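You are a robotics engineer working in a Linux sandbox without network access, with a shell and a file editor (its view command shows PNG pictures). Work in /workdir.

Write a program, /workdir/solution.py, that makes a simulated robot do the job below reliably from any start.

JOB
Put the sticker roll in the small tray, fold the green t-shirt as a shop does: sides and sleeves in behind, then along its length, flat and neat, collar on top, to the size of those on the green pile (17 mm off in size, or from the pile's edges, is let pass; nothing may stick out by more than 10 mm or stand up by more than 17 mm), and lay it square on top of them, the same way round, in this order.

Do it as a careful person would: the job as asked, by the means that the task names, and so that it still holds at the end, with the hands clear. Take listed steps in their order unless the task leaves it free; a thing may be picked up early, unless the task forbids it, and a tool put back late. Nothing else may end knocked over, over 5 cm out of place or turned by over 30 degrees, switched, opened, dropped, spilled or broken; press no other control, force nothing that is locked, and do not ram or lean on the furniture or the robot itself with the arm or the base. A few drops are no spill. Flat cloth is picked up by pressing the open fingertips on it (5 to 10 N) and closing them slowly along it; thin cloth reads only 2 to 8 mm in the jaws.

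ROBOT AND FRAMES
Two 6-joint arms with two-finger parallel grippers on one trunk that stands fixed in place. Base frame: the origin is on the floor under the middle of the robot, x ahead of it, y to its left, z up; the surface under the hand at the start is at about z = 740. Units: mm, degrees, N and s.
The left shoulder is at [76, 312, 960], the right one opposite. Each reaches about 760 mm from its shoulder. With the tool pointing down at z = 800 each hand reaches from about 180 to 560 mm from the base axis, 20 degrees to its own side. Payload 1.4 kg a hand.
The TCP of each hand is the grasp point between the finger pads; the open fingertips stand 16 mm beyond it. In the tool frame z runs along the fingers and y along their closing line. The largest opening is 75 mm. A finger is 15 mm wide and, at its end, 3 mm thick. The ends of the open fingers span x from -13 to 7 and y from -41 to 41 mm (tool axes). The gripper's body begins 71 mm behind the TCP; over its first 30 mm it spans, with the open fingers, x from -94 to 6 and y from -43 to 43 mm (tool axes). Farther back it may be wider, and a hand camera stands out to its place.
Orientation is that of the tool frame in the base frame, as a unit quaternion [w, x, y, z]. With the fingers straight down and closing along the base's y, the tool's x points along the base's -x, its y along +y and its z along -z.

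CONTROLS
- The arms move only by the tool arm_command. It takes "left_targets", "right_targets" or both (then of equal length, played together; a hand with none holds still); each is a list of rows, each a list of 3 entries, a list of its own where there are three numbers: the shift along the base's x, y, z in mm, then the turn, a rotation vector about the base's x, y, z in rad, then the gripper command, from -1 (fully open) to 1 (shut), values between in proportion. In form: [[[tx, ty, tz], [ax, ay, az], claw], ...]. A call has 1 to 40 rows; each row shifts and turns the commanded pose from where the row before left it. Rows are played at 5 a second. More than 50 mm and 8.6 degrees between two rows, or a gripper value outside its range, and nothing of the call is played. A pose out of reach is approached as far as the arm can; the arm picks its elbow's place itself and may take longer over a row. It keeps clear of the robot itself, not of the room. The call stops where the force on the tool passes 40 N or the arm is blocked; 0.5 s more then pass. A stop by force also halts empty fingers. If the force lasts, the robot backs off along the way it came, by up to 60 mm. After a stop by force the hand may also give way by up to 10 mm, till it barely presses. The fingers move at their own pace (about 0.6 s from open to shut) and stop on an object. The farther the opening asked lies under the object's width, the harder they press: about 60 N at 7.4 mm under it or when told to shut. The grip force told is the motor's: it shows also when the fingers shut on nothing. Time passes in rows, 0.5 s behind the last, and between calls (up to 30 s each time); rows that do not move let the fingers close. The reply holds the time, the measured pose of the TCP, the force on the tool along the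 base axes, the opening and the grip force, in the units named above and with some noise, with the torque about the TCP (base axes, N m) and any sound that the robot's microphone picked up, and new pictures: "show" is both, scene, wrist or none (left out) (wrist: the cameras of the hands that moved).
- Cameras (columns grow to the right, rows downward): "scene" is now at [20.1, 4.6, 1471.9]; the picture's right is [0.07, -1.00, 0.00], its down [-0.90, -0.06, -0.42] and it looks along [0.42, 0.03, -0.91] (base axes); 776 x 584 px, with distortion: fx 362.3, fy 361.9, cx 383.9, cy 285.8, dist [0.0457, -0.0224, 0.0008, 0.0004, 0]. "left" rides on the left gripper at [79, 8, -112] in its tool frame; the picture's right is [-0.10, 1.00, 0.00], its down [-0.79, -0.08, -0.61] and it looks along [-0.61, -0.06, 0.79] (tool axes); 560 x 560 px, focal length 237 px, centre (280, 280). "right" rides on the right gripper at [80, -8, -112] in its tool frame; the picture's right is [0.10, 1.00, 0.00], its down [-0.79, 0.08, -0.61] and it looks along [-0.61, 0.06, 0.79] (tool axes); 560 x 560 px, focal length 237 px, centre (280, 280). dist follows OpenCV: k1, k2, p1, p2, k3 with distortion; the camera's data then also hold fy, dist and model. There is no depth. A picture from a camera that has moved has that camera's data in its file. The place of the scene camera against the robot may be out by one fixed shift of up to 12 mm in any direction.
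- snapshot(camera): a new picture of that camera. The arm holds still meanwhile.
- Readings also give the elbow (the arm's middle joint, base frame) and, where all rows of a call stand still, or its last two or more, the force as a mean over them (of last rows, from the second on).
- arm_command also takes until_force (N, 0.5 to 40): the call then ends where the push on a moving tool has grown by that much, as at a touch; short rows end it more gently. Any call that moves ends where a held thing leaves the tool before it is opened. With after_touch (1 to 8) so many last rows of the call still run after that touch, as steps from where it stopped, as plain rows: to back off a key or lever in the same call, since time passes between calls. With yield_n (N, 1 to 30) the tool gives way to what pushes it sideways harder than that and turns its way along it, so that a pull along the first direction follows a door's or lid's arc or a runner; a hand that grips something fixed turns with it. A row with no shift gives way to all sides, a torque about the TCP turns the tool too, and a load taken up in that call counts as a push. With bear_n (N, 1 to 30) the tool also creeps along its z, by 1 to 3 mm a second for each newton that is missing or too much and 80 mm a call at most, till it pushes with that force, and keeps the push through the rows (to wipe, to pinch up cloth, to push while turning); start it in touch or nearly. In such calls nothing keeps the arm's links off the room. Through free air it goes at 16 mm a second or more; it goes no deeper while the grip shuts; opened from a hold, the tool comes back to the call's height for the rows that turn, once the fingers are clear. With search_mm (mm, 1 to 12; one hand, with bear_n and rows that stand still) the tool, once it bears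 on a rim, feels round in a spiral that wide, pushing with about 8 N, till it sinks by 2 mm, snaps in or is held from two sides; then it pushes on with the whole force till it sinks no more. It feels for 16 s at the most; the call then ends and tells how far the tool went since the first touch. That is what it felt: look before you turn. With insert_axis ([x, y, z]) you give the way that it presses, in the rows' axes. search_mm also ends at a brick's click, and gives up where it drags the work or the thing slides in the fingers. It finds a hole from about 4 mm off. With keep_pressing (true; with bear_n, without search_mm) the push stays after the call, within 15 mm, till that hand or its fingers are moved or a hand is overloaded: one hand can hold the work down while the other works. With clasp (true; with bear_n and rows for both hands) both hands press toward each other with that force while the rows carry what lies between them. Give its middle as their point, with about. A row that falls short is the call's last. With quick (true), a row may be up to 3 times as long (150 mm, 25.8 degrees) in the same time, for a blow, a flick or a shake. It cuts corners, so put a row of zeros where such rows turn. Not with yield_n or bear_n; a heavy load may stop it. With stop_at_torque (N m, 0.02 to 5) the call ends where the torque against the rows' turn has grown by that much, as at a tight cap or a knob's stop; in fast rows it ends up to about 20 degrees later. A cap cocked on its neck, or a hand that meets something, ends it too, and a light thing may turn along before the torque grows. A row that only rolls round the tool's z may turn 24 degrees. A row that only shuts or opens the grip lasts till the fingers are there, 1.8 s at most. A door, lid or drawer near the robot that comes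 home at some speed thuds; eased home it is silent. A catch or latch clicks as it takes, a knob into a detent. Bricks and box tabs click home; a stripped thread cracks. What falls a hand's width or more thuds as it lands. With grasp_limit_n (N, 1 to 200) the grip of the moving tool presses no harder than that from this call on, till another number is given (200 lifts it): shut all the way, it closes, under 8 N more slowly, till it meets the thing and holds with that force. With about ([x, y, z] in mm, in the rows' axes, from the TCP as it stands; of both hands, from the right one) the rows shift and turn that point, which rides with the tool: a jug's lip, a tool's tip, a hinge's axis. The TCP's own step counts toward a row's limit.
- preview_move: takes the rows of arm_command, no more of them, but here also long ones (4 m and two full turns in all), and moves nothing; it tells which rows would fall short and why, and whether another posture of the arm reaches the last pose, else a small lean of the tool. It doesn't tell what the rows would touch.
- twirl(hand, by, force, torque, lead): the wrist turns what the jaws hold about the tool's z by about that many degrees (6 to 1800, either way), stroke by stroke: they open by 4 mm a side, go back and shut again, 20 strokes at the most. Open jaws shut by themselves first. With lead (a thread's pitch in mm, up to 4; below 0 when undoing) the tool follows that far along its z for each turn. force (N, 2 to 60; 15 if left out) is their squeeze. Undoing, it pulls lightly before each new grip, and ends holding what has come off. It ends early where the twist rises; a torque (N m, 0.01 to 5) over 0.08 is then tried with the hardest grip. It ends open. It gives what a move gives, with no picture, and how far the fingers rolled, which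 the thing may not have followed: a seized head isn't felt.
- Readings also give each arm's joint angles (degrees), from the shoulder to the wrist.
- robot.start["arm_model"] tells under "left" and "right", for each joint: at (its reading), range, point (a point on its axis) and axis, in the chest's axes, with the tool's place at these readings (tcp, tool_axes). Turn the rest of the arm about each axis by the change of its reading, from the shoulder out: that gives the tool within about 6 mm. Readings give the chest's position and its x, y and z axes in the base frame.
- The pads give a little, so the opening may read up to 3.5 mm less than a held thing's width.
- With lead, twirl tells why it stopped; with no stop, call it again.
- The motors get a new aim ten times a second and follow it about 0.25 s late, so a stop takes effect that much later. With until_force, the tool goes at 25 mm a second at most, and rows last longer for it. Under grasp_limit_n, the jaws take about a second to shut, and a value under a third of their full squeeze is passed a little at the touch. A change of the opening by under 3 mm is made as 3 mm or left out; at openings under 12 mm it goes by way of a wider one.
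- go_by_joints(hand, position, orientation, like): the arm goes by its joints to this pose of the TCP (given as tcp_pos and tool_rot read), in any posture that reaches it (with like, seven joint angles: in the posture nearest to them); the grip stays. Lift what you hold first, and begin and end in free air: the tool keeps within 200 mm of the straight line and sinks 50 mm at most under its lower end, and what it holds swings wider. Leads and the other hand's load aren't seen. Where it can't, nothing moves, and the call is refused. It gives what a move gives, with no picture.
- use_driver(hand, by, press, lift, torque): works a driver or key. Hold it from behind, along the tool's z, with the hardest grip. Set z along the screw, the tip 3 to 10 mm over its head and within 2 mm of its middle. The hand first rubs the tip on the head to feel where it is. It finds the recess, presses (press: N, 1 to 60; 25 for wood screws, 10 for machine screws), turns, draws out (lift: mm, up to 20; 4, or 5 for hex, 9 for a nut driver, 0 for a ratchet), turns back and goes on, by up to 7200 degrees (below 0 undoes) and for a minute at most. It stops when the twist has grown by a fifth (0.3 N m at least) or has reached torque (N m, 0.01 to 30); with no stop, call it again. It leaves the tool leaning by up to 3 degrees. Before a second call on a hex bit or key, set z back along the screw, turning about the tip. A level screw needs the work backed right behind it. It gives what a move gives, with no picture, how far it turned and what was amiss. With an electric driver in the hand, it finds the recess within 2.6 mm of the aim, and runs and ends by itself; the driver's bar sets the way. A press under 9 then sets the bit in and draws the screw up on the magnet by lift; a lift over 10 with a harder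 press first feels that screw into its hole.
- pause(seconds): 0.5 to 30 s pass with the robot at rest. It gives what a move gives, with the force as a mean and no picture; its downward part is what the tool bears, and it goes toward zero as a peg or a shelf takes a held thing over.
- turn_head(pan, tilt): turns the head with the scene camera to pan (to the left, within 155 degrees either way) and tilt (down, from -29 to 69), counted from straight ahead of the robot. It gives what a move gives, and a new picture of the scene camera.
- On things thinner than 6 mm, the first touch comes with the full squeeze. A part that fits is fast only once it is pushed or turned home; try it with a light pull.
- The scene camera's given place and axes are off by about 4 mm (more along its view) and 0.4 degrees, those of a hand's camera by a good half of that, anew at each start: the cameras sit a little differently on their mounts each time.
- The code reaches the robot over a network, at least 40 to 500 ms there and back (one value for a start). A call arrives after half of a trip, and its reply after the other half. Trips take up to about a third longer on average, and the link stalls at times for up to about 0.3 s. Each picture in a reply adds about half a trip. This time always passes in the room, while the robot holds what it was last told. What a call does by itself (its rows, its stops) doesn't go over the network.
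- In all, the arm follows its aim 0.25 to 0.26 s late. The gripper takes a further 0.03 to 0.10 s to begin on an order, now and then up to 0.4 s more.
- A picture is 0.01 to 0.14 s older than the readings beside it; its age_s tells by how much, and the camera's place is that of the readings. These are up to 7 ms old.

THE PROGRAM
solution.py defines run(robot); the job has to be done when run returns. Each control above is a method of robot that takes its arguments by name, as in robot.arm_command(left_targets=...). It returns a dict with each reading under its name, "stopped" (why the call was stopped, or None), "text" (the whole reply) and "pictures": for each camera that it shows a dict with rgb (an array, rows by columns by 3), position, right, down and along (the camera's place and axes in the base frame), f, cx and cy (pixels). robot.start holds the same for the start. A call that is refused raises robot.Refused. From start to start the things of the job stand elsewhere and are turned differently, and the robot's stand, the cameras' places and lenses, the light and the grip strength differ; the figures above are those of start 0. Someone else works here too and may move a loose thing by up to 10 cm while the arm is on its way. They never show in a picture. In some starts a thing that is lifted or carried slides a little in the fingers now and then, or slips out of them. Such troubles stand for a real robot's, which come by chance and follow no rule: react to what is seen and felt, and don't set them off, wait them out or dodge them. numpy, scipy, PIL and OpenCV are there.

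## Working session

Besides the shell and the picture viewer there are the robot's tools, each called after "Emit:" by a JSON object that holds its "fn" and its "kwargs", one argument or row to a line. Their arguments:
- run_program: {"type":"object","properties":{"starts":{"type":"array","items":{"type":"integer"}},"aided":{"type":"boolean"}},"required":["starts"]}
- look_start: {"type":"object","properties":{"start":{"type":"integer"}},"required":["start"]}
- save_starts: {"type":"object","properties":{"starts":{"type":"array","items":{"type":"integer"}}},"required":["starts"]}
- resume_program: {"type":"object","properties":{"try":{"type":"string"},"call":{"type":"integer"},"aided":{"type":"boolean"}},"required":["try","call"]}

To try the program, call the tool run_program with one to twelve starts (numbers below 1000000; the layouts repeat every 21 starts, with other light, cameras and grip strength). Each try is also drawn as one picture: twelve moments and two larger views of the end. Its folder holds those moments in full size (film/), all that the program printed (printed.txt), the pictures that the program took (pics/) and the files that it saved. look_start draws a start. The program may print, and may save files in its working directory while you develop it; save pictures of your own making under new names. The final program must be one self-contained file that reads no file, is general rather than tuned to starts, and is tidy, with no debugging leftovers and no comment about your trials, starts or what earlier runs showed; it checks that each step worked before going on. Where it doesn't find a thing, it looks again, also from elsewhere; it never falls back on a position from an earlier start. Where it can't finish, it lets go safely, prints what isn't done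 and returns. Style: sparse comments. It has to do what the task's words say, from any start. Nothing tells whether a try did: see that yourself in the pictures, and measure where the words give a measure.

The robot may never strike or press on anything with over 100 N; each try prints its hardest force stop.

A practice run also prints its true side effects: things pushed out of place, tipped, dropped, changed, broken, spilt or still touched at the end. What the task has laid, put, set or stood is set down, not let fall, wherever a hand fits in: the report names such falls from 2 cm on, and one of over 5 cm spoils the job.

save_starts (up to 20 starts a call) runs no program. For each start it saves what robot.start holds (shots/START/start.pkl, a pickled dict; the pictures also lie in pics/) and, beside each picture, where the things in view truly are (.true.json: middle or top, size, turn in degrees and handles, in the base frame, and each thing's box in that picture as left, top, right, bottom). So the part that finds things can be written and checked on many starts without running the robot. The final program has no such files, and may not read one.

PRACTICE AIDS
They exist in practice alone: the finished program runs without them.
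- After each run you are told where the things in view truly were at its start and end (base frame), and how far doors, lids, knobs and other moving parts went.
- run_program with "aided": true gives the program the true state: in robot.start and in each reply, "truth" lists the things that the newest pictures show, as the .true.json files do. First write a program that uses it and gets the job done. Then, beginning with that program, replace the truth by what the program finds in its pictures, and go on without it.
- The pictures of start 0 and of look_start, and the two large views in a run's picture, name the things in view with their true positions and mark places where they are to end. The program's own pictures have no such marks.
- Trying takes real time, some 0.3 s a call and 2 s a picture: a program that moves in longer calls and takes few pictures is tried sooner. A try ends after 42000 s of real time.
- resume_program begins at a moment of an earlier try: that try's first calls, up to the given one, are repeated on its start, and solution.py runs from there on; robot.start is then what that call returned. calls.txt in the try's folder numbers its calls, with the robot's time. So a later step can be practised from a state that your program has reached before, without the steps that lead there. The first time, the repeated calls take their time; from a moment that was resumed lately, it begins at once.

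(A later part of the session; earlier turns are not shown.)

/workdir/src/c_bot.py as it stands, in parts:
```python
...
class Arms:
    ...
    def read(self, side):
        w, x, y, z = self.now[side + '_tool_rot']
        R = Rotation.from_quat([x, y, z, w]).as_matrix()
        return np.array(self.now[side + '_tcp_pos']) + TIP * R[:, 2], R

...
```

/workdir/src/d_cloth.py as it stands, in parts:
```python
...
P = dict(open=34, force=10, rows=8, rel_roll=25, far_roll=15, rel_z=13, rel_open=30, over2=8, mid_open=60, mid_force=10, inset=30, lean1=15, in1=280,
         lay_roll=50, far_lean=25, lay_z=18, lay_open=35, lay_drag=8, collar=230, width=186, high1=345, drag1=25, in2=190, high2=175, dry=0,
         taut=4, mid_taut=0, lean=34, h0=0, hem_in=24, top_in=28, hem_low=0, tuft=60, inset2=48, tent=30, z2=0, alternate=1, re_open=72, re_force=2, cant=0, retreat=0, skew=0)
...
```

```bash
cd /workdir && cat src/d_cloth.py src/x1.py
```

```text
# ---------------------------------------------------------------- cloth

P = dict(open=34, force=10, rows=8, rel_roll=25, far_roll=15, rel_z=13, rel_open=30, over2=8, mid_open=60, mid_force=10, inset=30, lean1=15, in1=280,
         lay_roll=50, far_lean=25, lay_z=18, lay_open=35, lay_drag=8, collar=230, width=186, high1=345, drag1=25, in2=190, high2=175, dry=0,
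         taut=4, mid_taut=0, lean=34, h0=0, hem_in=24, top_in=28, hem_low=0, tuft=60, inset2=48, tent=30, z2=0, alternate=1, re_open=72, re_force=2, cant=0, retreat=0, skew=0)


def raised(poses, height):
    return {s: (p + height * UP, R) for s, (p, R) in poses.items()}


def pinch(arms, poses, shirt, opening, force, gather=np.zeros(3), looks=(50, 24), least=2.8):
    """Presses the open fingertips on the cloth and gathers it; the finger that stands toward `gather` stays in its place."""
    if np.linalg.norm(poses['left'][0] - poses['right'][0]) < 250:
        arms.travel({s: (p + vec(0, 110 * np.sign(SHOULDER[s][1]), 140), R) for s, (p, R) in poses.items()}, opening=opening)
    arms.travel(raised(poses, looks[0] + 25), opening=opening)
    for height in looks:
        arms.move(raised(poses, height), step=25, rest=1, level=True, show='wrist')
        for s in SIDES * (not P['dry'] or TAG[0] == 'a'):
            arms.locate(s, lambda *view: fit_outline(*view, shirt.field, shirt.z, shirt.z > CLOTH))
            if shirt.z > CLOTH:
                arms.locate(s, lambda *view: shirt.print.fit(*view, 2.5))
    for attempt in range(3):
        gather_up(arms, poses, opening, force, gather)
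        poses = {s: pose for s, pose in poses.items() if arms.width(s) < least}
        if not poses or attempt == 2:
            break
        opening = min(opening + 8, 74)
        arms.fingers(list(poses), [opening])
    if min(arms.width(s) for s in SIDES) < 1.0:
        raise Failed('missed')


def gather_up(arms, poses, opening, force, gather=np.zeros(3), bear=True):
    sides = list(poses)
    arms.move(raised(poses, 12), level=True, opening=opening, step=20, show='wrist')
    dbg_pics(arms, TAG[0] + '_around', sides)
    above = {s: arms.pose(s) for s in sides}
    bent = {s: give(s, *above[s], force + 1) for s in sides}
    arms.nudge({s: at(poses[s][0], TABLE) - above[s][0] for s in sides}, [opening] * 2)
    arms.nudge({s: -bent[s] for s in sides}, [opening] * 3)
    pressed = {s: arms.pose(s)[0] for s in sides}
    for s in sides * bear:
        arms.touched(s, TABLE + 1.5)
    options = dict(bear_n=force, insert_axis=[0, 0, -1]) if bear else {}
    arms.nudge({s: gather * (opening / 2 - 2) + 0.01 * UP for s in sides}, [*np.linspace(opening, 12, P['rows'])[1:], 0], **options)
    closed = {s: arms.pose(s)[0] for s in sides}
    if arms.now['stopped']:
        bent = {s: 0 * bent[s] for s in sides}
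    arms.nudge({s: bent[s] + np.r_[8 * gather + 22 * UP, 0, 0, 0] for s in sides}, [0] * 4, show='wrist')
    dbg_pics(arms, TAG[0] + '_held', sides)
    for s in sides * bear:
        arms.recall(s)
    dbg('PINCH', TAG[0], [(s, (pressed[s] - poses[s][0]).round().tolist(), (closed[s] - poses[s][0] - gather * (opening / 2 - 2)).round().tolist(), arms.width(s)) for s in sides])


def let_go(arms, opening, back=50):
    arms.fingers(SIDES, [opening] * 2)
    now = {s: arms.pose(s) for s in SIDES}
    arms.move({s: (tip + back * unit(UP - R[:, 2]), R) for s, (tip, R) in now.items()}, step=25, show='wrist')
    dbg_truth(arms, 'free')
    dbg_pics(arms, TAG[0] + '_free', SIDES)


def fold_side(arms, shirt, sign, t_hem, t_top, goal=None):
    """Lifts the fold line till the side hangs free and lays it down with the side underneath."""
    hem, top = SIDES[::-sign]
    places = {hem: shirt.point(P['hem_in'], t_hem), top: shirt.point(shirt.top_at(t_top) - P['top_in'], t_top)}
    u = unit(places[top] - places[hem])
    out = np.cross(UP, u) * sign
    poses, lack = arms.fit(places, {hem: tool(heading(-u), -12), top: tool(heading(-u), P['lean1'] if goal else 25)}, level=True, spare=12)
    dbg('fold', sign, {s: p.round() for s, p in places.items()}, lack, dbg_lean(poses))
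    pinch(arms, poses, shirt, P['open'], P['force'], -out, least=2.0 if goal else 2.7)
    taken = {s: poses[s][1] for s in SIDES}
    middle = (places['left'] + places['right']) / 2
    reach = np.linalg.norm(places['right'] - places['left']) / 2 + P['taut']
    shift, turn = (goal[0] + way(goal[1]) * (reach + P['hem_in']) - middle, wrap(goal[1] - heading(u))) if goal else (np.zeros(3), 0)

    def line(centre, turned, roll=0.0, dip=0.0):
        Q = spin(UP * np.radians(turn * turned))
        lean = spin(np.cross(UP, Q @ out) * np.radians(roll))
        return {hem: centre - Q @ u * reach - dip * UP, top: centre + Q @ u * reach}, {s: lean @ Q @ taken[s] for s in SIDES}

    def centre(inward, height, moved=1.0):
        return at(middle + shift * moved - spin(UP * np.radians(turn * moved)) @ out * inward, TABLE + height)

    def station(inward, height, roll, moved=1.0, dip=0.0):
        return line(centre(inward, height, moved), moved, roll, dip)

    end = P['open'] / 2 - 2
    if goal:
        roll, high, inward = P['rel_roll'], P['high1'], P['in1'] + end
        a, b = centre(200, high, 0), centre(inward, high)
        arms.carry([station(70, 90, 0, 0), station(115, 140, 0, 0), station(160, 200, 0, 0)] +
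                   [line(a + (b - a) * f, f) for f in (0, 0.25, 0.5, 0.75, 1)], step=32, rest=1, show='both')
        low = P['in1'] - P['drag1']
        down = [station(inward - 15, low, 0)] + [station(end + P['drag1'] + h - 15, h, roll * (1 - h / low)) for h in (low * 0.75, low * 0.5)]
        down += [station(end + 95, 65, roll), station(end + 45, 22, roll)]
    else:
        roll, high, inward = P['far_roll'], P['high2'], P['in2']
        end -= P['over2']
        arms.carry([station(65, 75, 0), station(105, 120, 0), station(150, high - 8, 0), station(inward, high, 0)], step=25, rest=2, show='both')
        down = [station(end + (inward - end) * f, high * f + P['rel_z'] * (1 - f), roll, dip=P['hem_low'] * d) for f, d in ((0.7, 0.7), (0.4, 1), (0.15, 0.45))]
    dbg_truth(arms, 'top')
    dbg_pics(arms, TAG[0] + '_top')
    arms.carry(down + [station(end, P['rel_z'], roll)], step=20, show='wrist')
    dbg_truth(arms, 'down')
    dbg_pics(arms, TAG[0] + '_down', SIDES)
    let_go(arms, P['rel_open'])


def push_pile(arms, pile, shift):
    """Slides the pile sideways with two fingertips at its lowest shirt."""
    across = pile.v * np.sign(shift @ pile.v)
    along = unit(shift)
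    R = tool(heading(across), -14)
    touch = at(pile.middle - along * (PILE_WIDTH / 2 + 5) / (along @ across), TABLE + 8)
    start = touch - 28 * across
    arms.travel({'right': (start + 140 * UP, R)}, opening=75, rest=1, show='wrist')
    arms.locate('right', lambda *view: pile.print.fit(*view, 2.5))
    arms.carry([({'right': start + h * UP}, {'right': R}) for h in (40, 0)], step=25, level=True)
    arms.carry([({'right': p}, {'right': R}) for p in (touch, touch + shift / 2, touch + shift)], step=12, level=True, show='wrist')
    dbg_pics(arms, 'push%d' % (across[1] > 0), ['right'])
    arms.carry([({'right': start + shift + h * UP}, {'right': R}) for h in (0, 140)], step=30)


def pile_shift(pile, strip):
    """The push that brings the pile within easy reach of the left hand and leaves it clear of the shirt."""
    along = way(heading(pile.v) + np.clip(wrap(heading(vec(400, -255, 0) - pile.middle) - heading(pile.v)), -25, 25))
    for far in range(0, 400, 5):
        middle = pile.middle + far * along
        gap = min(-strip.half - strip.local(middle + pile.v * PILE_WIDTH / 2 + pile.u * k * PILE_LENGTH / 2)[1] for k in (-1, 1))
        if gap < 40 or np.linalg.norm((middle + 122 * pile.u + 48 * pile.v - SHOULDER['left'])[:2]) < 690:
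            break
    return far * along


def fold_onto_pile(arms, strip, pile, shirt):
    s_fold = strip.length - P['collar']
    edges = strip.edge_at(s_fold, 1), strip.edge_at(s_fold, -1)
    v = way(heading(strip.v) - P['skew'])
    middle = strip.point(s_fold, np.mean(edges), TABLE)
    half = (edges[0] - edges[1]) / 2
    outward = {'left': v, 'right': -v}

    def grips(inset, height):
        return arms.fit({s: middle + outward[s] * (half - inset) + height * UP for s in SIDES}, {s: tool(heading(outward[s]), P['lean'][s]) for s in SIDES}, level=True, spare=8, firm=vec(5, 1, 5))[0]

    deep = grips(P['inset2'], 3)
    turn = wrap(heading(pile.v) - heading(v))
    tuft = P['tuft']
    hang = P['collar'] - tuft - 4
    top = pile.middle[2] + 4
    low = at(pile.middle - pile.u * (113 - tuft), top + P['lay_z'])

    def station(centre, turned, roll=0.0, cant=0.0):
        Q = spin(UP * np.radians(turn * turned)) @ spin(-v * np.radians(roll))
        apart = half - P['inset2'] + P['mid_taut'] - 0.5 * tuft * np.radians(cant)
        return {s: centre + Q @ outward[s] * apart for s in SIDES}, {s: Q @ spin(np.cross(UP, outward[s]) * np.radians(cant)) @ deep[s][1] for s in SIDES}

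    roll = P['lay_roll']
    tips, wanted = station(low + 110 * UP, 1, 18)
    arms.travel({s: (tips[s] + vec(0, 60 * np.sign(SHOULDER[s][1]), 10), wanted[s]) for s in SIDES}, opening=70)
    arms.carry([(tips, wanted)], rest=1, show='wrist')
    for s in SIDES:
        arms.locate(s, lambda *view: pile.print.fit(*view, 1.5))
    arms.carry([station(low + 45 * UP, 1, 35)], rest=1, show='wrist')
    for s in SIDES:
        arms.locate(s, lambda *view: pile.print.fit(*view, 1.5))
    arms.carry([(tips, wanted)])
    arms.move({s: (tips[s] + vec(0, 90 * np.sign(SHOULDER[s][1]), 10), arms.pose(s)[1]) for s in SIDES})

    pinch(arms, grips(P['inset'], 3), strip, P['mid_open'], P['mid_force'], looks=(90, 45), least=2.5)
    arms.move(grips(P['inset'], P['tent']), step=15, rest=1, level=True, show='wrist')
    dbg_pics(arms, 'c_tent', SIDES)
    deep = grips(P['inset2'], 3)
    TAG[0] = 'd'
    for sides in ([['right'], ['left']] if P['alternate'] else [SIDES]):
        arms.fingers(sides, [P['re_open']])
        if P['z2']:
            arms.move(raised({s: deep[s] for s in sides}, P['z2'] - 3), step=15, level=True, show='wrist')
            dbg_pics(arms, 'd_around', sides)
            arms.fingers(sides, [55, 40, 25, 12, 0, 0], show='wrist')
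            dbg_pics(arms, 'd_held', sides)
            dbg('PINCH d', [(s, (arms.pose(s)[0] - deep[s][0]).round().tolist(), arms.width(s)) for s in sides])
        else:
            gather_up(arms, {s: deep[s] for s in sides}, P['re_open'], P['re_force'], bear=False)
    deep = {s: arms.pose(s) for s in SIDES}
    high = at(middle, top + hang + 12)
    far = at(pile.middle + pile.u * (114 + P['lay_drag']), high[2])
    cant = P['cant']
    arms.carry([station(middle + 60 * UP, 0), station(middle + 140 * UP, 0, 0, cant), station(high, 0, 0, cant)], step=24, show='both')
    dbg_truth(arms, 'hang')
    dbg_pics(arms, TAG[0] + '_hang')
    arms.carry([station(high + (far - high) * f, f, P['far_lean'] * f, cant) for f in (0.25, 0.5, 0.75, 1)], step=22, turn=6, rest=2, show='both')
    dbg_truth(arms, 'over')
    dbg_packet(arms, pile, 'over')
    dbg_pics(arms, TAG[0] + '_over')
    touch = at(far, top + hang - 12 + P['h0'])

    swing, forward = 0.0, 0.0
    centred = strip.local(strip.spot)[1] - (strip.edge_at(350, 1) + strip.edge_at(350, -1)) / 2 - 2 if not P['dry'] else 0

    def lay(f, higher=0.0):
        tips, wanted = station(touch + (low - touch) * f + forward * pile.u + higher * UP, 1, P['far_lean'] + (roll - P['far_lean']) * f, cant)
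        Q, pivot = spin(UP * np.radians(swing)), pile.middle - 100 * pile.u
        return {s: pivot + Q @ (p - pivot) for s, p in tips.items()}, {s: Q @ R for s, R in wanted.items()}

    for attempt in range(3):
        arms.carry([lay(f) for f in (0, 0.15, 0.3, 0.5, 0.7, 0.85, 1)], step=20, show='both')
        dbg_packet(arms, pile, 'down')
        dbg_pics(arms, TAG[0] + '_down%d' % attempt)
        ahead, aside = (collar_on(arms.now['pictures']['scene'], pile, shirt) if not P['dry'] else vec(124, -12 * (attempt == 0))) - (PILE_LENGTH / 2 - 1, centred)
        dbg('LAY', round(ahead), round(aside))
        if attempt == 2 or (abs(aside) < 8 and -6 < ahead < 25):
            break
        arms.carry([lay(f) for f in (0.85, 0.7, 0.5, 0.3, 0.15, 0)] + [lay(0, 30)], step=24)
        swing -= 0.8 * np.degrees(aside / 190)
        forward += 6 - ahead
        arms.carry([lay(0, 30)], step=15, rest=2)
    if ahead > 3:
        forward -= ahead
        arms.carry([lay(1)], step=10, show='scene')
        dbg_packet(arms, pile, 'back')
    arms.fingers(SIDES, [P['lay_open']] * 2)
    now = {s: arms.pose(s) for s in SIDES}
    away = {'left': pile.v - P['retreat'] * pile.u, 'right': -pile.v - P['retreat'] * pile.u}
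    arms.carry([({s: now[s][0] + d * away[s] + h * UP for s in SIDES}, {s: now[s][1] for s in SIDES}) for d, h in ((35, 2), (70, 4), (85, 70))], step=20)


def pat(arms, side, spots, R, base, force):
    arms.travel({side: (at(spots[0], base + 110), R)}, opening=60)
    for p in spots:
        arms.carry([({side: at(p, base + h)}, {side: R}) for h in (45, 6)], step=25, level=True)
        bent = give(side, *arms.pose(side), force)
        arms.nudge({side: -bent}, [60] * 3)
        arms.nudge({side: bent + np.r_[42 * UP, 0, 0, 0]}, [60] * 3)
    arms.move({side: (at(p, base + 110), R)})


def square_up(arms, pile, depth, half):
    R = tool(heading(-pile.v))
    for sign in (-1, 1):
        def place(t, z):
            return at(pile.middle + 42 * pile.u + sign * (t + 10) * pile.v + 3 * R[:, 0], z)
        arms.travel({'right': (place(130, 880), R)}, opening=55)
        arms.carry([({'right': place(t, z)}, {'right': R}) for t, z in ((130, 810), (130, 782 - depth))], step=25, level=True)
        arms.carry([({'right': place(t, z)}, {'right': R}) for t, z in ((100, 782 - depth), (half, 786))], step=10, level=True, show='wrist')
        dbg_pics(arms, 'square%d' % (sign > 0), ['right'])
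        arms.carry([({'right': place(t, z)}, {'right': R}) for t, z in ((125, 786), (130, 880))], step=25, level=True)


def run(robot):
    k = dbg_layout(robot)
    i = [0, 3, 4, 7, 8, 10, 13, 14, 15, 16, 17, 18].index(k)
    P.update(mid_open=60, inset=26, lay_roll=45, lay_open=28, alternate=0, lean=dict(left=37, right=29), far_lean=32, inset2=34, top_in=17, tent=34, tuft=62)
    V = dict(shoulder=(172, 180)[i % 2], hem=(158, 168)[i // 2 % 2], skew=(0, 2.5, 5)[i % 3])
    P.update(V)
    dbg('PARAM', k, V)
    arms = Arms(robot)
    try:
        arms.park()
        arms.now = robot.turn_head(pan=0, tilt=60)
        TAG[0] = 'r'
        scene = Scene(arms)
        shirt, pile = Shirt(scene.layout, scene.cloth), scene.pile
        TAG[0] = 'a'
        centre = vec(450, 0, CLOTH)
        hem = vec(232, -35, CLOTH)
        while hem[0] < 300 and sample(scene.table, hem[None] + (11, 95, 0))[0] > -32:
            hem += (3, -4, 0)
        dbg('HEM', hem)
        fold_side(arms, shirt, -1, -P['hem'] / 2, -7 - P['shoulder'] / 2, (hem - 97 * way(98), 8))
        cam = arms.overview()
        dbg_pic('map1', cam)
        layout = Layout(cam)
        one = Shirt(layout, layout.nearest(centre), way(8)) if not P['dry'] else dbg_fake(shirt, 228, -4, 126)
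        dbg_strip(arms, one, 'one')
        TAG[0] = 'b'
        fold_side(arms, one, 1, one.edge_at(40, -1) + P['hem'], one.edge_at(370, -1) + P['shoulder'] + 9)
        cam = arms.overview()
        dbg_pic('map2', cam)
        layout = Layout(cam, CLOTH + 5)
        strip = Shirt(layout, layout.nearest(centre), one.u) if not P['dry'] else dbg_fake(shirt, 232, -35, 85)
        dbg_strip(arms, strip, 'strip')
        TAG[0] = 'c'
        shift = pile_shift(pile, strip)
        home = pile.middle
        if np.linalg.norm(shift) > 10:
            del arms.blocks['pile']
            push_pile(arms, pile, shift)
            cam = arms.overview()
            dbg_pic('map2b', cam)
            if P['dry']:
                pile.middle = pile.middle + shift
            else:
                pile = Stack(cam, home + shift, 778)
            arms.blocks['pile'] = at(pile.middle, 782), pile.u, PILE_LENGTH, PILE_WIDTH
            dbg('PUSH', shift.round(), (pile.middle - home).round(), heading(pile.u))
        fold_onto_pile(arms, strip, pile, shirt)
        dbg_pic('map3', arms.overview())
        dbg_end(arms)
        TAG[0] = 'e'
        arms.travel({'right': (at(pile.middle - 10 * pile.v, 880), tool(heading(-pile.v), -8))}, opening=75, rest=1, show='wrist')
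        dbg_pic('above', arms.camera('right'))
    except Failed as e:
        print('failed', TAG, e)
```

```bash
cd /workdir && cat fake.py; echo ------; cat sum.py; echo ------; cat pk.py; echo -----; cat t31.py; echo ----; cat sm.sh; ls runs | tail -15; ls runs/$(ls runs | tail -1)
```

```text
# kinematic stand-in for the robot: python3 fake.py START
import sys,pickle,os,numpy as np
from vis import load
k=sys.argv[1]
os.makedirs('/tmp/fk',exist_ok=True); os.chdir('/tmp/fk')
exec(open('/workdir/solution.py').read())
class Fake:
    class Refused(Exception): pass
    def __init__(s):
        s.start=pickle.load(open('/workdir/shots/%s/start.pkl'%k,'rb'))
        l=pickle.load(open('/workdir/layouts.pkl','rb'))[int(k)]
        s.start['truth']=[dict(name='green t-shirt',centre=l['shirt'])]
        s.r={a:b for a,b in s.start.items() if a not in('truth',)}; s.r['stopped']=None; s.r['text']=''
        s.r['pictures']=dict(s.r['pictures'],scene=load('/workdir/runs/015_start%s/map0.png'%k))
    def turn_head(s,**k): return dict(s.r)
    def snapshot(s,**k): return dict(s.r)
    def pause(s,**k): return dict(s.r)
    def preview_move(s,**k): return {'text':''}
    def arm_command(s,**k):
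        n=len(k.get('left_targets') or k.get('right_targets')); worst=(0,0,0)
        for i in range(n):
            poses={}
            for side in SIDES:
                w,x,y,z=s.r[side+'_tool_rot']; R=Rotation.from_quat([x,y,z,w]).as_matrix(); p=np.array(s.r[side+'_tcp_pos'])
                if side+'_targets' in k:
                    d,r,c=k[side+'_targets'][i]; p=p+d; R=spin(r)@R
                    x,y,z,w=Rotation.from_matrix(R).as_quat()
                    s.r.update({side+'_tool_rot':[w,x,y,z],side+'_tcp_pos':p,side+'_gripper_width':max(4,(1-c)*37.5)})
                poses[side]=p+TIP*R[:,2],R
            sh=shortfalls(poses,{a:np.zeros(6) for a in SIDES},[],4)
            worst=max(worst,(round(sh.max(),1),int(sh.argmax()),i))
        s.r['time_s']+=0.2*n+0.8
        if worst[0]>0: dbg('   !! row lack',worst)
        return dict(s.r)
P['dry']=0.01
FRICTION*=0
Arms.touched=Arms.locate=lambda *a:True
dbg_pic=lambda *a:None
run(Fake())
print(open('log.txt').read())
------
import sys,glob,re,ast
for d in sorted(glob.glob('runs/%s_*'%sys.argv[1]),key=lambda d:int(re.findall(r'\d+',d)[-1])):
    try: T=open(d+'/log.txt').read()
    except OSError: continue
    T=re.sub(r'np\.float64\(([^)]*)\)',r'\1',T); o=[d.split('_')[-1][5:]]
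    for l in T.split('\n'):
        if l.startswith('PARAM'): o.append(re.sub(r"[{}':,]",'',l[l.index('{'):]))
        if l.startswith('PINCH'): o.append('\n   '*(l[6] in 'ac')+l[6]+' '+'/'.join(re.findall(r'\], ([\d.]+)\)',l)))
        if l.startswith('STRIP'):
            e=ast.literal_eval(l[l.index('[['):l.index(']]')+2]); own=re.findall(r'own (\[\[.*\]\])',l)
            own=ast.literal_eval(own[0]) if own else [[0,0]]*4
            o.append('w%s sp%s len%s own%s top%s'%([b-a for a,b in e] if 'strip' in l else [b-a for a,b in e[:3]],re.findall(r'spot \[\d+, (-?\d+)',l)[0],re.findall(r'len (\d+)',l)[0],[c[1] for c in own],l.split()[-1][:3]))
        if l.startswith('LAY'): o.append(l)
        if l.startswith('END top'): o.append('\n   '+re.sub(r'\.0|size.*|corners ','',l))
        if 'stopped' in l and 'left the tool' not in l: o.append('STOP '+l[l.index('stopped'):][:90])
    o.append('lack%d prev%d short%d'%(T.count('lack '),T.count('preview'),T.count('out of reach')))
    print(' '.join(o).replace(', ',','))
------
# pk.py NNN name [z]: top views in the pile's frame
import sys,glob,re,os,ast
from vis import *
from mont import mont
ims=[];lab=[]
for d in sorted(glob.glob('runs/%s_*'%sys.argv[1]),key=lambda d:int(re.findall(r'\d+',d)[-1])):
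  for name in sys.argv[2].split(','):
    f=d+'/'+name+'.png'
    if not os.path.exists(f): continue
    if 'G' not in globals():
        G={}; exec(open('src/a_geo.py').read()+open('src/b_see.py').read()+'\ndef dbg(*a): pass',G)
    T=open(d+'/log.txt').read(); m=re.findall(r'FRAME (.*)',T)
    if m: x,y,h=map(float,m[-1].split()); mid=np.array([x,y,0]); u=G['way'](h); v=G['way'](h+90)
    else:
        g=d+'/map2b.png' if os.path.exists(d+'/map2b.png') else d+'/map2.png'
        p=G['Stack'](load(g),np.array([420,-330]),778); mid,u,v=p.middle*[1,1,0],p.u,p.v
    c=load(f); k=1.25; S,Tt=np.meshgrid(np.arange(150,-150,-1/k),np.arange(140,-140,-1/k),indexing='ij')
    uv=project(c,mid+S[...,None]*u+Tt[...,None]*v+[0,0,float(sys.argv[3]) if len(sys.argv)>3 else 797]).astype(np.float32)
    im=cv2.remap(c['rgb'],uv[...,0],uv[...,1],cv2.INTER_CUBIC)[:,:,::-1].copy()
    for a in (-114.5,114.5):
        for b in (-94.5,94.5): cv2.drawMarker(im,(int((140-b)*k),int((150-a)*k)),(255,255,255),cv2.MARKER_CROSS,12,1)
    ims.append(im);lab.append(d.split('start')[1]+' '+name)
mont(ims,'pics/m3.png',6,265,lab)
-----
import glob,os,re,ast
from vis import load
os.chdir('/tmp/fk'); exec(open('/workdir/solution.py').read())
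rows=[]
for d in sorted(glob.glob('/workdir/runs/02[1245]_*')):
    if not os.path.exists(d+'/map3.png'): continue
    g=d+'/map2b.png' if os.path.exists(d+'/map2b.png') else d+'/map2.png'
    pile=Stack(load(g),vec(420,-330),778); cam=load(d+'/map3.png')
    l=[l for l in open(d+'/log.txt') if l.startswith('END top')][0]
    C=np.array(ast.literal_eval(l[l.index('[['):l.index(']]')+2])); neck=ast.literal_eval(re.findall(r'neck (\[.*?\])',l)[0])
    lay=Layout(cam,790); part=lay.nearest(pile.middle); light=lay.colours.light
    top=filled(blobs(opened(part&(light>0.7*np.median(light[part&lay.colours.green])),3),5000)[0])
    s,t=pile.local(points(top)); b=s>30; a=(s<-60)
    r=[t[b].min(),t[b].max(),t[a].min(),t[a].max(),s[abs(t+60)<10].min(),s[abs(t-60)<10].min(),np.median(skyline(s,t)[130:171])]
    tr=[C[2,1],C[3,1],C[0,1],C[1,1],C[0,0],C[1,0],neck[0]]
    rows.append(np.subtract(r,tr)); print(d[-11:],np.round(r).astype(int),np.round(rows[-1]).astype(int),round(pile.width),round(pile.length))
print(np.median(rows,0).round(1),np.std(rows,0).round(1))
----
#!/bin/bash
# sm.sh NNN pattern
for d in $(ls -d runs/$1_start* | sort -V); do echo "== ${d##*start}"; grep -E "$2" $d/log.txt | sed -E 's/np.float64//g; s/, /,/g; s/\.0\b//g' | cut -c1-${3:-230}; done
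024_start3
024_start7
024_start9
025_start0
025_start10
025_start13
025_start14
025_start15
025_start16
025_start17
025_start18
025_start3
025_start4
025_start7
025_start8
a_around_left.json
a_around_left.png
a_around_right.json
a_around_right.png
a_down_left.json
a_down_left.png
a_down_right.json
a_down_right.png
a_free_left.json
a_free_left.png
a_free_right.json
a_free_right.png
a_held_left.json
a_held_left.png
a_held_right.json
a_held_right.png
a_top_left.json
a_top_left.png
a_top_right.json
a_top_right.png
a_top_scene.json
a_top_scene.png
above.json
above.png
b_around_left.json
b_around_left.png
b_around_right.json
b_around_right.png
b_down_left.json
b_down_left.png
b_down_right.json
b_down_right.png
b_free_left.json
b_free_left.png
b_free_right.json
b_free_right.png
b_held_left.json
b_held_left.png
b_held_right.json
b_held_right.png
b_top_left.json
b_top_left.png
b_top_right.json
b_top_right.png
b_top_scene.json
b_top_scene.png
c_around_left.json
c_around_left.png
c_around_right.json
c_around_right.png
c_held_left.json
c_held_left.png
c_held_right.json
c_held_right.png
c_tent_left.json
c_tent_left.png
c_tent_right.json
c_tent_right.png
calls.txt
d_around_left.json
d_around_left.png
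d_around_right.json
d_around_right.png
d_down0_left.json
d_down0_left.png
d_down0_right.json
d_down0_right.png
d_down0_scene.json
d_down0_scene.png
d_down1_left.json
d_down1_left.png
d_down1_right.json
d_down1_right.png
d_down1_scene.json
d_down1_scene.png
d_hang_left.json
d_hang_left.png
d_hang_right.json
d_hang_right.png
d_hang_scene.json
d_hang_scene.png
d_held_left.json
d_held_left.png
d_held_right.json
d_held_right.png
d_over_left.json
d_over_left.png
d_over_right.json
d_over_right.png
d_over_scene.json
d_over_scene.png
film
film.png
log.txt
map0.json
map0.png
map1.json
map1.png
map2.json
map2.png
map2b.json
map2b.png
map3.json
map3.png
pics
printed.txt
push1_right.json
push1_right.png
solution.py
```

View /workdir/start0/pics/000_scene.png

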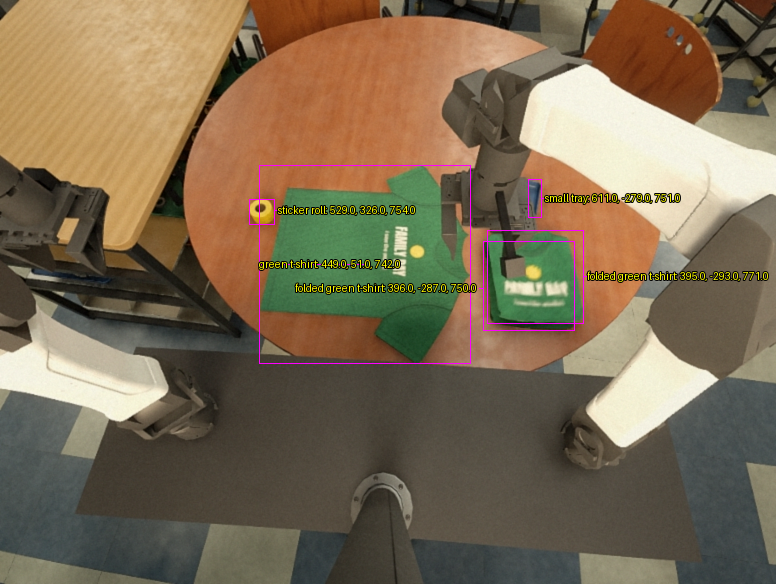

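```bash
cd /workdir && python3 sum.py 025 && python3 pk.py 025 map3
```

```text
0 shoulder 172 hem 158 skew 0 
   a 3.8/3.0 w[245,250,253] sp-36 len441 own[117,-70,13,170] top765 b 3.4/3.4 w[172,168,165,165,170] sp1 len434 own[21,-25,60,-71] top765 
   c 6.8/4.6 d 7.6/7.2 LAY 7 -16 LAY 7 -8 
   END top 817 [[-101,-72],[-109,91],[86,-109],[93,103]] own [[80,63],[94,-18],[71,27],[61,-34]] neck [102,-2] centre [-4,8]  lack0 prev0 short0
3 shoulder 180 hem 158 skew 2.5 
   a 3.7/2.8 w[236,235,243] sp-39 len441 own[114,-54,2,155] top770 b 3.1/3.7 w[160,160,166,172,190] sp0 len430 own[14,-15,51,-44] top762 
   c 5.3/5.3 d 7.1/6.8 LAY 2 -3 
   END top 815 [[-96,-84],[-109,94],[81,-115],[86,118]] own [[74,59],[86,-15],[77,20],[72,-1]] neck [103,0] centre [-6,10]  lack0 prev0 short0
4 shoulder 172 hem 168 skew 5 
   a 3.9/3.1 w[247,242,243] sp-41 len442 own[119,-60,-6,165] top767 b 3.5/3.5 w[160,156,159,160,164] sp-10 len432 own[11,-7,53,-53] top765 
   c 6.2/7.0 d 6.6/7.0 LAY 12 0 
   END top 816 [[-126,-63],[-105,85],[84,-109],[105,86]] own [[70,26],[61,-25],[64,45],[57,-40]] neck [103,-22] centre [-10,2]  lack0 prev0 short0
7 shoulder 180 hem 168 skew 0 
   a 3.7/4.2 w[246,250,250] sp-38 len442 own[129,-66,-2,164] top764 b 3.2/3.7 w[165,165,167,167,173] sp-4 len434 own[19,-24,55,-54] top762 
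   c 5.8/6.0 d 6.6/7.0 LAY 6 -23 LAY 7 -7 
   END top 812 [[-105,-77],[-120,82],[89,-105],[95,92]] own [[68,59],[89,-17],[40,36],[41,-52]] neck [102,-8] centre [-11,6]  lack0 prev0 short0
8 shoulder 172 hem 158 skew 2.5 
   a 4.5/4.2 w[245,248,250] sp-37 len446 own[122,-60,16,153] top769 b 2.8/3.5 w[167,170,170,166,174] sp3 len439 own[10,-27,63,-58] top765 
   c 6.6/6.6 d 7.0/7.3 LAY 2 10 LAY 7 2 
   END top 813 [[-101,-88],[-104,84],[94,-92],[93,94]] own [[94,30],[86,-47],[38,49],[38,-56]] neck [104,5] centre [-8,1]  lack0 prev0 short0
10 shoulder 180 hem 158 skew 5 
   a 4.1/4.1 w[244,241,249] sp-35 len444 own[115,-67,9,143] top768 b 3.0/3.8 w[158,163,167,173,183] sp-1 len434 own[14,-25,54,-57] top764 
   c 6.2/6.5 d 7.0/7.0 LAY 12 6 
   END top 816 [[-98,-97],[-112,79],[92,-107],[91,102]] own [[59,45],[71,-35],[59,32],[54,-27]] neck [101,6] centre [-8,-3]  lack0 prev0 short0
13 shoulder 172 hem 168 skew 0 
   a 3.2/3.5 w[246,250,252] sp-36 len442 own[116,-81,6,145] top769 b 3.7/3.7 w[168,168,165,163,170] sp6 len433 own[22,-25,61,-71] top763 
   c 5.1/6.2 d 6.9/7.1 LAY 15 -1 
   END top 814 [[-117,-71],[-100,93],[92,-101],[97,96]] own [[89,46],[75,-39],[63,41],[37,-53]] neck [105,-2] centre [-9,3]  lack0 prev0 short0
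14 shoulder 180 hem 168 skew 2.5 
   a 3.8/3.3 w[250,246,249] sp-40 len446 own[120,-58,8,162] top768 b 2.5/3.4 b 4.0 w[186,165,164,166,180] sp3 len434 own[41,-28,68,-54] top765 
   c 6.5/4.6 d 7.0/6.8 LAY 7 7 
   END top 816 [[-99,-80],[-105,82],[96,-96],[85,94]] own [[80,77],[96,-32],[64,46],[32,-48]] neck [101,3] centre [-6,4]  lack0 prev0 short0
15 shoulder 172 hem 158 skew 5 
   a 4.3/4.0 w[251,252,254] sp-38 len442 own[129,-58,10,163] top763 b 4.0/4.0 w[163,156,153,152,164] sp5 len439 own[13,-23,82,-50] top764 
   c 5.8/7.2 d 6.8/7.2 LAY 11 -5 
   END top 822 [[-99,-88],[-116,61],[97,-78],[99,71]] own [[70,24],[87,-30],[41,60],[41,-64]] neck [101,-5] centre [-10,-5]  lack0 prev1 short0
16 shoulder 180 hem 158 skew 0 
   a 4.3/3.2 w[244,240,243] sp-42 len439 own[116,-51,4,162] top765 b 3.6/3.6 w[164,162,162,163,169] sp-7 len431 own[15,-12,58,-51] top766 
   c 6.8/6.5 d 7.6/6.8 LAY 3 -28 LAY 7 -8 
   END top 818 [[-99,-74],[-105,83],[93,-101],[93,101]] own [[79,69],[91,-14],[54,48],[69,-24]] neck [104,-14] centre [-4,6]  lack0 prev0 short0
17 shoulder 172 hem 168 skew 2.5 
   a 4.0/3.1 w[244,251,251] sp-36 len446 own[124,-72,25,188] top771 b 3.0/3.1 w[169,169,162,157,162] sp2 len437 own[37,-25,77,-52] top766 
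   c 5.2/5.2 d 6.8/6.9 LAY 15 -2 
   END top 815 [[-107,-75],[-114,72],[96,-88],[91,97]] own [[83,37],[90,-33],[54,48],[43,-56]] neck [98,11] centre [-7,0]  lack0 prev0 short0
18 shoulder 180 hem 168 skew 5 
   a 4.1/3.8 w[242,246,250] sp-38 len446 own[120,-58,8,174] top763 b 4.3/3.8 w[174,170,169,170,177] sp-4 len439 own[24,-15,61,-59] top764 
   c 6.5/5.1 d 7.0/6.8 LAY 15 -8 LAY 5 2 
   END top 814 [[-111,-85],[-100,88],[87,-107],[90,98]] own [[92,50],[71,-29],[59,40],[43,-40]] neck [101,0] centre [-8,0]  lack0 prev0 short0
```

View /workdir/pics/m3.png

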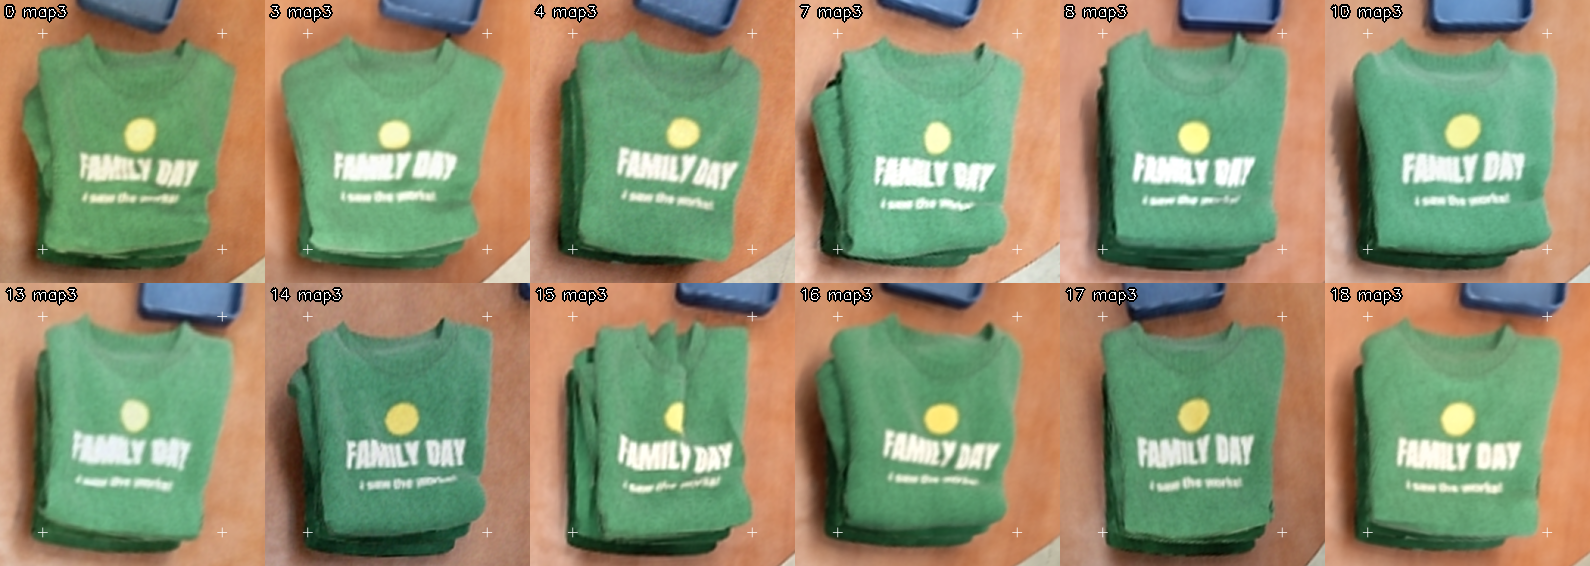

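```bash
cd /workdir && ./sm.sh 025 "PACK|^END top" 150 | sed -E 's/ neck.*//' | head -70; python3 pk.py 025 d_down0_scene 790
```

```text
== 0
PACK over top 997 [[161,-108],[87,-82],[179,53],[71,78]] own [[102,31],[105,-29],[102,13],[121,-65]]
PACK down top 836 [[-90,-79],[-87,84],[80,-127],[104,71]] own [[77,39],[88,-43],[77,13],[48,-66]]
PACK down top 835 [[-88,-76],[-92,88],[85,-117],[95,94]] own [[82,57],[94,-26],[72,20],[62,-42]]
PACK back top 835 [[-95,-75],[-97,86],[78,-118],[89,94]] own [[76,55],[88,-27],[66,19],[55,-43]]
END top 817 [[-101,-72],[-109,91],[86,-109],[93,103]] own [[80,63],[94,-18],[71,27],[61,-34]]
== 3
PACK over top 998 [[173,-98],[95,-78],[176,95],[84,105]] own [[112,46],[112,-21],[112,16],[127,-15]]
PACK down top 838 [[-79,-79],[-85,95],[85,-117],[92,116]] own [[80,56],[93,-17],[83,19],[79,-3]]
END top 815 [[-96,-84],[-109,94],[81,-115],[86,118]] own [[74,59],[86,-15],[77,20],[72,-1]]
== 4
PACK over top 999 [[167,-73],[81,-71],[183,80],[88,87]] own [[102,31],[107,-23],[115,51],[123,-29]]
PACK down top 842 [[-97,-64],[-77,86],[95,-110],[108,86]] own [[76,26],[68,-27],[69,44],[65,-41]]
PACK back top 844 [[-108,-65],[-85,85],[80,-115],[101,81]] own [[67,21],[57,-30],[60,39],[53,-46]]
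END top 816 [[-126,-63],[-105,85],[84,-109],[105,86]] own [[70,26],[61,-25],[64,45],[57,-40]]
== 7
PACK over top 1003 [[160,-84],[83,-75],[183,75],[79,114]] own [[102,53],[110,-14],[103,31],[123,-52]]
PACK down top 840 [[-98,-68],[-90,91],[82,-112],[109,67]] own [[66,49],[87,-32],[36,27],[33,-62]]
PACK down top 839 [[-95,-62],[-99,94],[89,-101],[99,95]] own [[72,63],[91,-14],[42,40],[41,-48]]
PACK back top 840 [[-101,-64],[-106,91],[83,-102],[90,95]] own [[63,62],[85,-15],[34,39],[35,-49]]
END top 812 [[-105,-77],[-120,82],[89,-105],[95,92]] own [[68,59],[89,-17],[40,36],[41,-52]]
== 8
PACK over top 1008 [[93,-83],[195,-50],[172,83],[90,90]] own [[111,32],[118,-29],[130,47],[135,-53]]
PACK down top 841 [[-79,-86],[-80,86],[101,-86],[97,97]] own [[90,34],[93,-33],[41,55],[43,-50]]
PACK down top 837 [[-78,-87],[-72,85],[102,-94],[104,90]] own [[103,27],[96,-50],[48,47],[46,-58]]
PACK back top 838 [[-85,-86],[-79,86],[96,-94],[97,91]] own [[98,27],[90,-49],[41,47],[40,-58]]
END top 813 [[-101,-88],[-104,84],[94,-92],[93,94]] own [[94,30],[86,-47],[38,49],[38,-56]]
== 10
PACK over top 1004 [[89,-89],[182,-86],[169,76],[81,88]] own [[101,27],[119,-34],[103,24],[134,-30]]
PACK down top 836 [[-90,-84],[-83,88],[96,-108],[99,99]] own [[66,42],[78,-37],[67,31],[60,-28]]
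PACK back top 837 [[-102,-84],[-93,88],[85,-111],[88,98]] own [[56,42],[68,-38],[57,29],[50,-29]]
END top 816 [[-98,-97],[-112,79],[92,-107],[91,102]] own [[59,45],[71,-35],[59,32],[54,-27]]
== 13
PACK over top 1008 [[179,-94],[109,-91],[182,57],[98,88]] own [[120,30],[132,-40],[123,27],[148,-54]]
PACK down top 839 [[-78,-73],[-71,89],[108,-108],[114,88]] own [[106,39],[91,-46],[79,34],[53,-59]]
PACK back top 840 [[-94,-73],[-82,89],[94,-110],[103,86]] own [[95,36],[77,-49],[68,31],[39,-62]]
END top 814 [[-117,-71],[-100,93],[92,-101],[97,96]] own [[89,46],[75,-39],[63,41],[37,-53]]
== 14
PACK over top 995 [[94,-77],[193,-38],[156,71],[68,84]] own [[122,51],[109,-19],[104,37],[129,-46]]
PACK down top 834 [[-73,-82],[-91,79],[102,-94],[90,96]] own [[86,79],[100,-31],[69,47],[37,-46]]
PACK back top 834 [[-90,-69],[-96,79],[93,-96],[97,82]] own [[81,78],[93,-32],[64,46],[29,-46]]
END top 816 [[-99,-80],[-105,82],[96,-96],[85,94]] own [[80,77],[96,-32],[64,46],[32,-48]]
== 15
PACK over top 998 [[70,-73],[158,-52],[143,55],[61,73]] own [[82,18],[91,-25],[97,56],[125,-55]]
PACK down top 836 [[-99,-79],[-106,70],[81,-78],[90,67]] own [[58,22],[75,-31],[29,59],[25,-64]]
PACK back top 839 [[-106,-77],[-115,72],[72,-75],[80,69]] own [[51,25],[67,-30],[21,61],[18,-62]]
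END top 822 [[-99,-88],[-116,61],[97,-78],[99,71]] own [[70,24],[87,-30],[41,60],[41,-64]]
== 16
PACK over top 1004 [[167,-100],[89,-80],[161,56],[84,89]] own [[109,35],[114,-31],[116,33],[132,-51]]
PACK down top 842 [[-91,-74],[-75,78],[86,-120],[112,61]] own [[82,39],[94,-46],[65,29],[58,-57]]
PACK down top 843 [[-81,-69],[-80,81],[97,-108],[100,95]] own [[86,63],[97,-20],[61,42],[75,-30]]
PACK back top 844 [[-88,-70],[-88,79],[90,-110],[94,93]] own [[81,61],[90,-21],[55,40],[69,-32]]
END top 818 [[-99,-74],[-105,83],[93,-101],[93,101]] own [[79,69],[91,-14],[54,48],[69,-24]]
== 17
PACK over top 995 [[159,-70],[80,-69],[181,66],[76,75]] own [[102,29],[108,-31],[113,41],[133,-48]]
PACK down top 839 [[-74,-81],[-91,75],[97,-91],[99,93]] own [[89,34],[95,-37],[61,46],[46,-58]]
PACK back top 842 [[-84,-81],[-104,74],[86,-89],[84,95]] own [[76,36],[81,-35],[48,47],[33,-56]]
END top 815 [[-107,-75],[-114,72],[96,-88],[91,97]] own [[83,37],[90,-33],[54,48],[43,-56]]
== 18
PACK over top 1000 [[90,-82],[180,-77],[172,86],[95,90]] own [[119,33],[106,-28],[122,35],[131,-45]]
PACK down top 836 [[-91,-78],[-69,90],[105,-106],[110,91]] own [[112,47],[92,-35],[76,38],[49,-50]]
PACK down top 836 [[-98,-75],[-80,94],[92,-104],[96,99]] own [[98,53],[75,-27],[64,42],[48,-38]]
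PACK back top 837 [[-103,-75],[-84,92],[87,-105],[92,98]] own [[94,51],[72,-28],[60,40],[44,-39]]
END top 814 [[-111,-85],[-100,88],[87,-107],[90,98]] own [[92,50],[71,-29],[59,40],[43,-40]]
```

View /workdir/pics/m3.png

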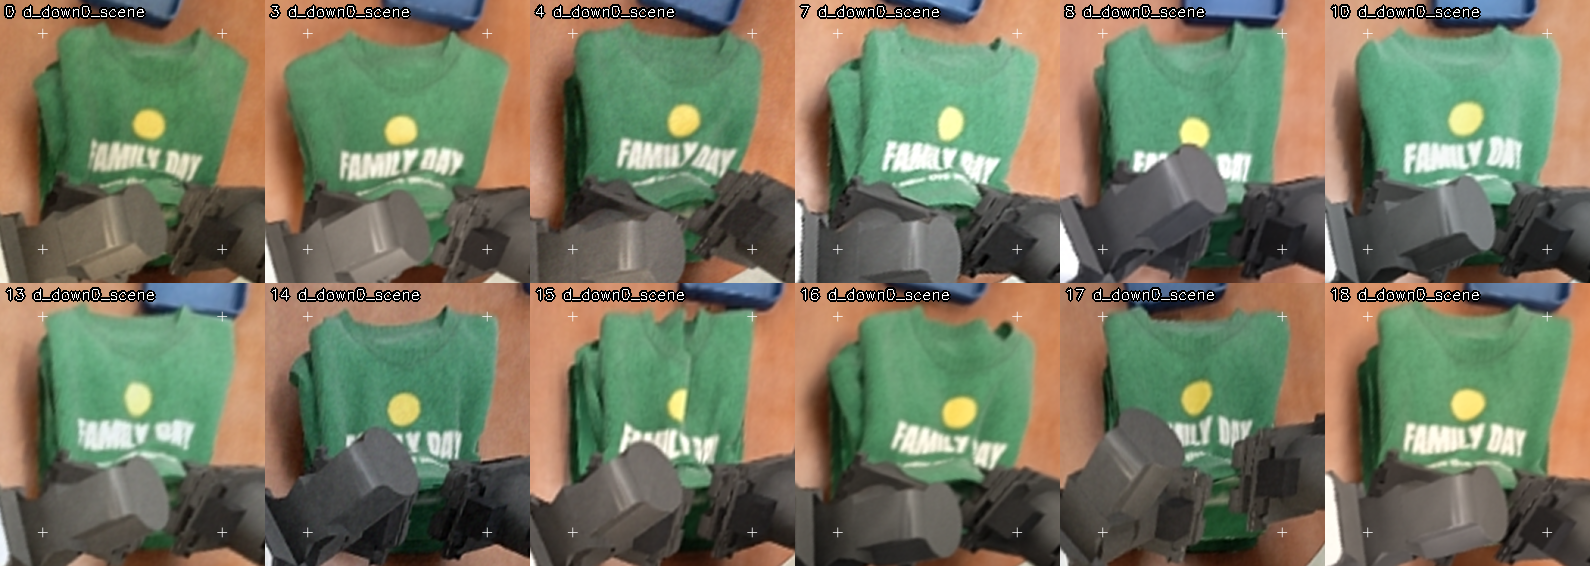

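```bash
cd /workdir && cat > t34.py <<'EOF'
# sleeve spread through the stages
import glob,re,ast,sys,numpy as np
for d in sorted(glob.glob('runs/%s_*'%sys.argv[1]),key=lambda d:(d[:8],int(re.findall(r'\d+',d)[-1]))):
    T=re.sub(r'np\.float64\(([^)]*)\)',r'\1',open(d+'/log.txt').read()); L=T.split('\n')
    def own(l): return np.array(ast.literal_eval(re.findall(r'own (\[\[.*?\]\])',l)[0]))
    try:
        st=[l for l in L if l.startswith('STRIP strip')][0]; e=ast.literal_eval(st[st.index('[['):st.index(']]')+2])
        o=own(st); ih=[i for i,l in enumerate(L) if l.startswith('TRUTH hang')][0]; h=own(L[ih]); ov=own([l for l in L if l.startswith('PACK over')][0])
        dn=[own(l) for l in L if l.startswith('PACK down')]; en=[l for l in L if l.startswith('END top')][0]
    except IndexError: continue
    C=np.array(ast.literal_eval(en[en.index('[['):en.index(']]')+2])); en=own(en)
    sp=lambda o:int(np.linalg.norm((o[2]-o[3])[:2]))
    s=[l for l in L[:ih] if l.startswith(' t')][-1]; P=[np.array(ast.literal_eval(x)) for x in re.findall(r'[LR] (\[.*?\])',s)]
    offs=[ast.literal_eval(re.findall(r'\{.*\}',l)[0]) for l in L[ih:] if l.startswith('    off')]
    ex=lambda k,i:[min([o[k][i] for o in offs]+[0]),max([o[k][i] for o in offs]+[0])]
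    print(d[5:].replace('_start',' '),'mid',e[2][1]-e[2][0],'sh',e[4][1]-e[4][0],'spread',sp(o),sp(h),sp(ov),[sp(x) for x in dn],sp(en),'W',C[3,1]-C[2,1],'hands',int(np.linalg.norm(P[0]-P[1])),'L',ex('l',1),'R',ex('r',1),ex('r',2))
EOF
python3 t34.py "02[45]"
```

```text
024 1 mid 166 sh 163 spread 134 107 94 [115, 106] 106 W 194 hands 94 L [-9, 0] R [0, 8] [0, 8]
024 7 mid 162 sh 156 spread 129 121 119 [127, 130] 131 W 179 hands 86 L [-7, 0] R [0, 10] [0, 15]
024 9 mid 164 sh 162 spread 117 96 83 [75, 71] 72 W 189 hands 86 L [-6, 0] R [0, 10] [0, 14]
024 15 mid 160 sh 153 spread 138 127 120 [128, 129] 131 W 160 hands 88 L [-6, 0] R [-5, 10] [0, 9]
024 16 mid 159 sh 157 spread 140 116 110 [130, 125] 123 W 182 hands 80 L [-10, 0] R [0, 15] [0, 24]
024 18 mid 168 sh 160 spread 74 83 76 [110, 121] 119 W 211 hands 93 L [-6, 0] R [0, 14] [0, 16]
025 0 mid 165 sh 170 spread 131 91 80 [84, 62] 61 W 212 hands 102 L [-8, 0] R [0, 10] [0, 11]
025 3 mid 166 sh 190 spread 96 43 34 [22] 21 W 233 hands 106 L [-5, 0] R [0, 10] [0, 9]
025 4 mid 159 sh 164 spread 106 88 80 [85] 85 W 195 hands 96 L [-10, 1] R [0, 15] [0, 25]
025 7 mid 167 sh 173 spread 109 86 85 [89, 88] 88 W 197 hands 99 L [-9, 1] R [0, 11] [0, 18]
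025 8 mid 170 sh 174 spread 121 105 100 [105, 105] 105 W 186 hands 101 L [-10, 0] R [0, 7] [0, 6]
025 10 mid 167 sh 183 spread 111 68 62 [59] 59 W 209 hands 103 L [-9, 0] R [0, 8] [0, 9]
025 13 mid 165 sh 170 spread 132 96 84 [96] 97 W 197 hands 97 L [-9, 0] R [0, 8] [0, 8]
025 14 mid 164 sh 180 spread 123 98 86 [98] 99 W 190 hands 103 L [-14, 0] R [0, 10] [0, 9]
025 15 mid 153 sh 164 spread 132 123 114 [123] 124 W 149 hands 83 L [-6, 0] R [-3, 12] [0, 10]
025 16 mid 162 sh 169 spread 109 94 85 [86, 73] 73 W 202 hands 94 L [-11, 0] R [0, 14] [0, 23]
025 17 mid 162 sh 162 spread 129 107 91 [105] 104 W 185 hands 94 L [-8, 0] R [-5, 9] [0, 9]
025 18 mid 169 sh 177 spread 122 88 80 [92, 81] 81 W 205 hands 108 L [-9, 0] R [0, 9] [0, 12]
```

```bash
cd /workdir && grep RAW runs/025_start8/log.txt; cat start0/pics/000_scene.true.json 2>/dev/null | head -50; ls start0/pics; cat runs/025_start8/printed.txt
```

```text
RAW {'name': 'green t-shirt', 'centre': [440.0, -255.0, 794.0], 'corners': [[350.0, -347.0, 795.0], [545.0, -345.0, 799.0], [538.0, -159.0, 795.0], [341.0, -176.0, 806.0]], 'top_z': 813.0, 'own_corners': [[541.0, -223.0, 786.0], [536.0, -300.0, 786.0], [484.0, -206.0, 798.0], [488.0, -311.0, 803.0]], 'lies_open': 0.27, 'neck': [552.0, -247.0, 783.0]}
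000_left.json
000_left.png
000_right.json
000_right.png
000_scene.json
000_scene.png
```

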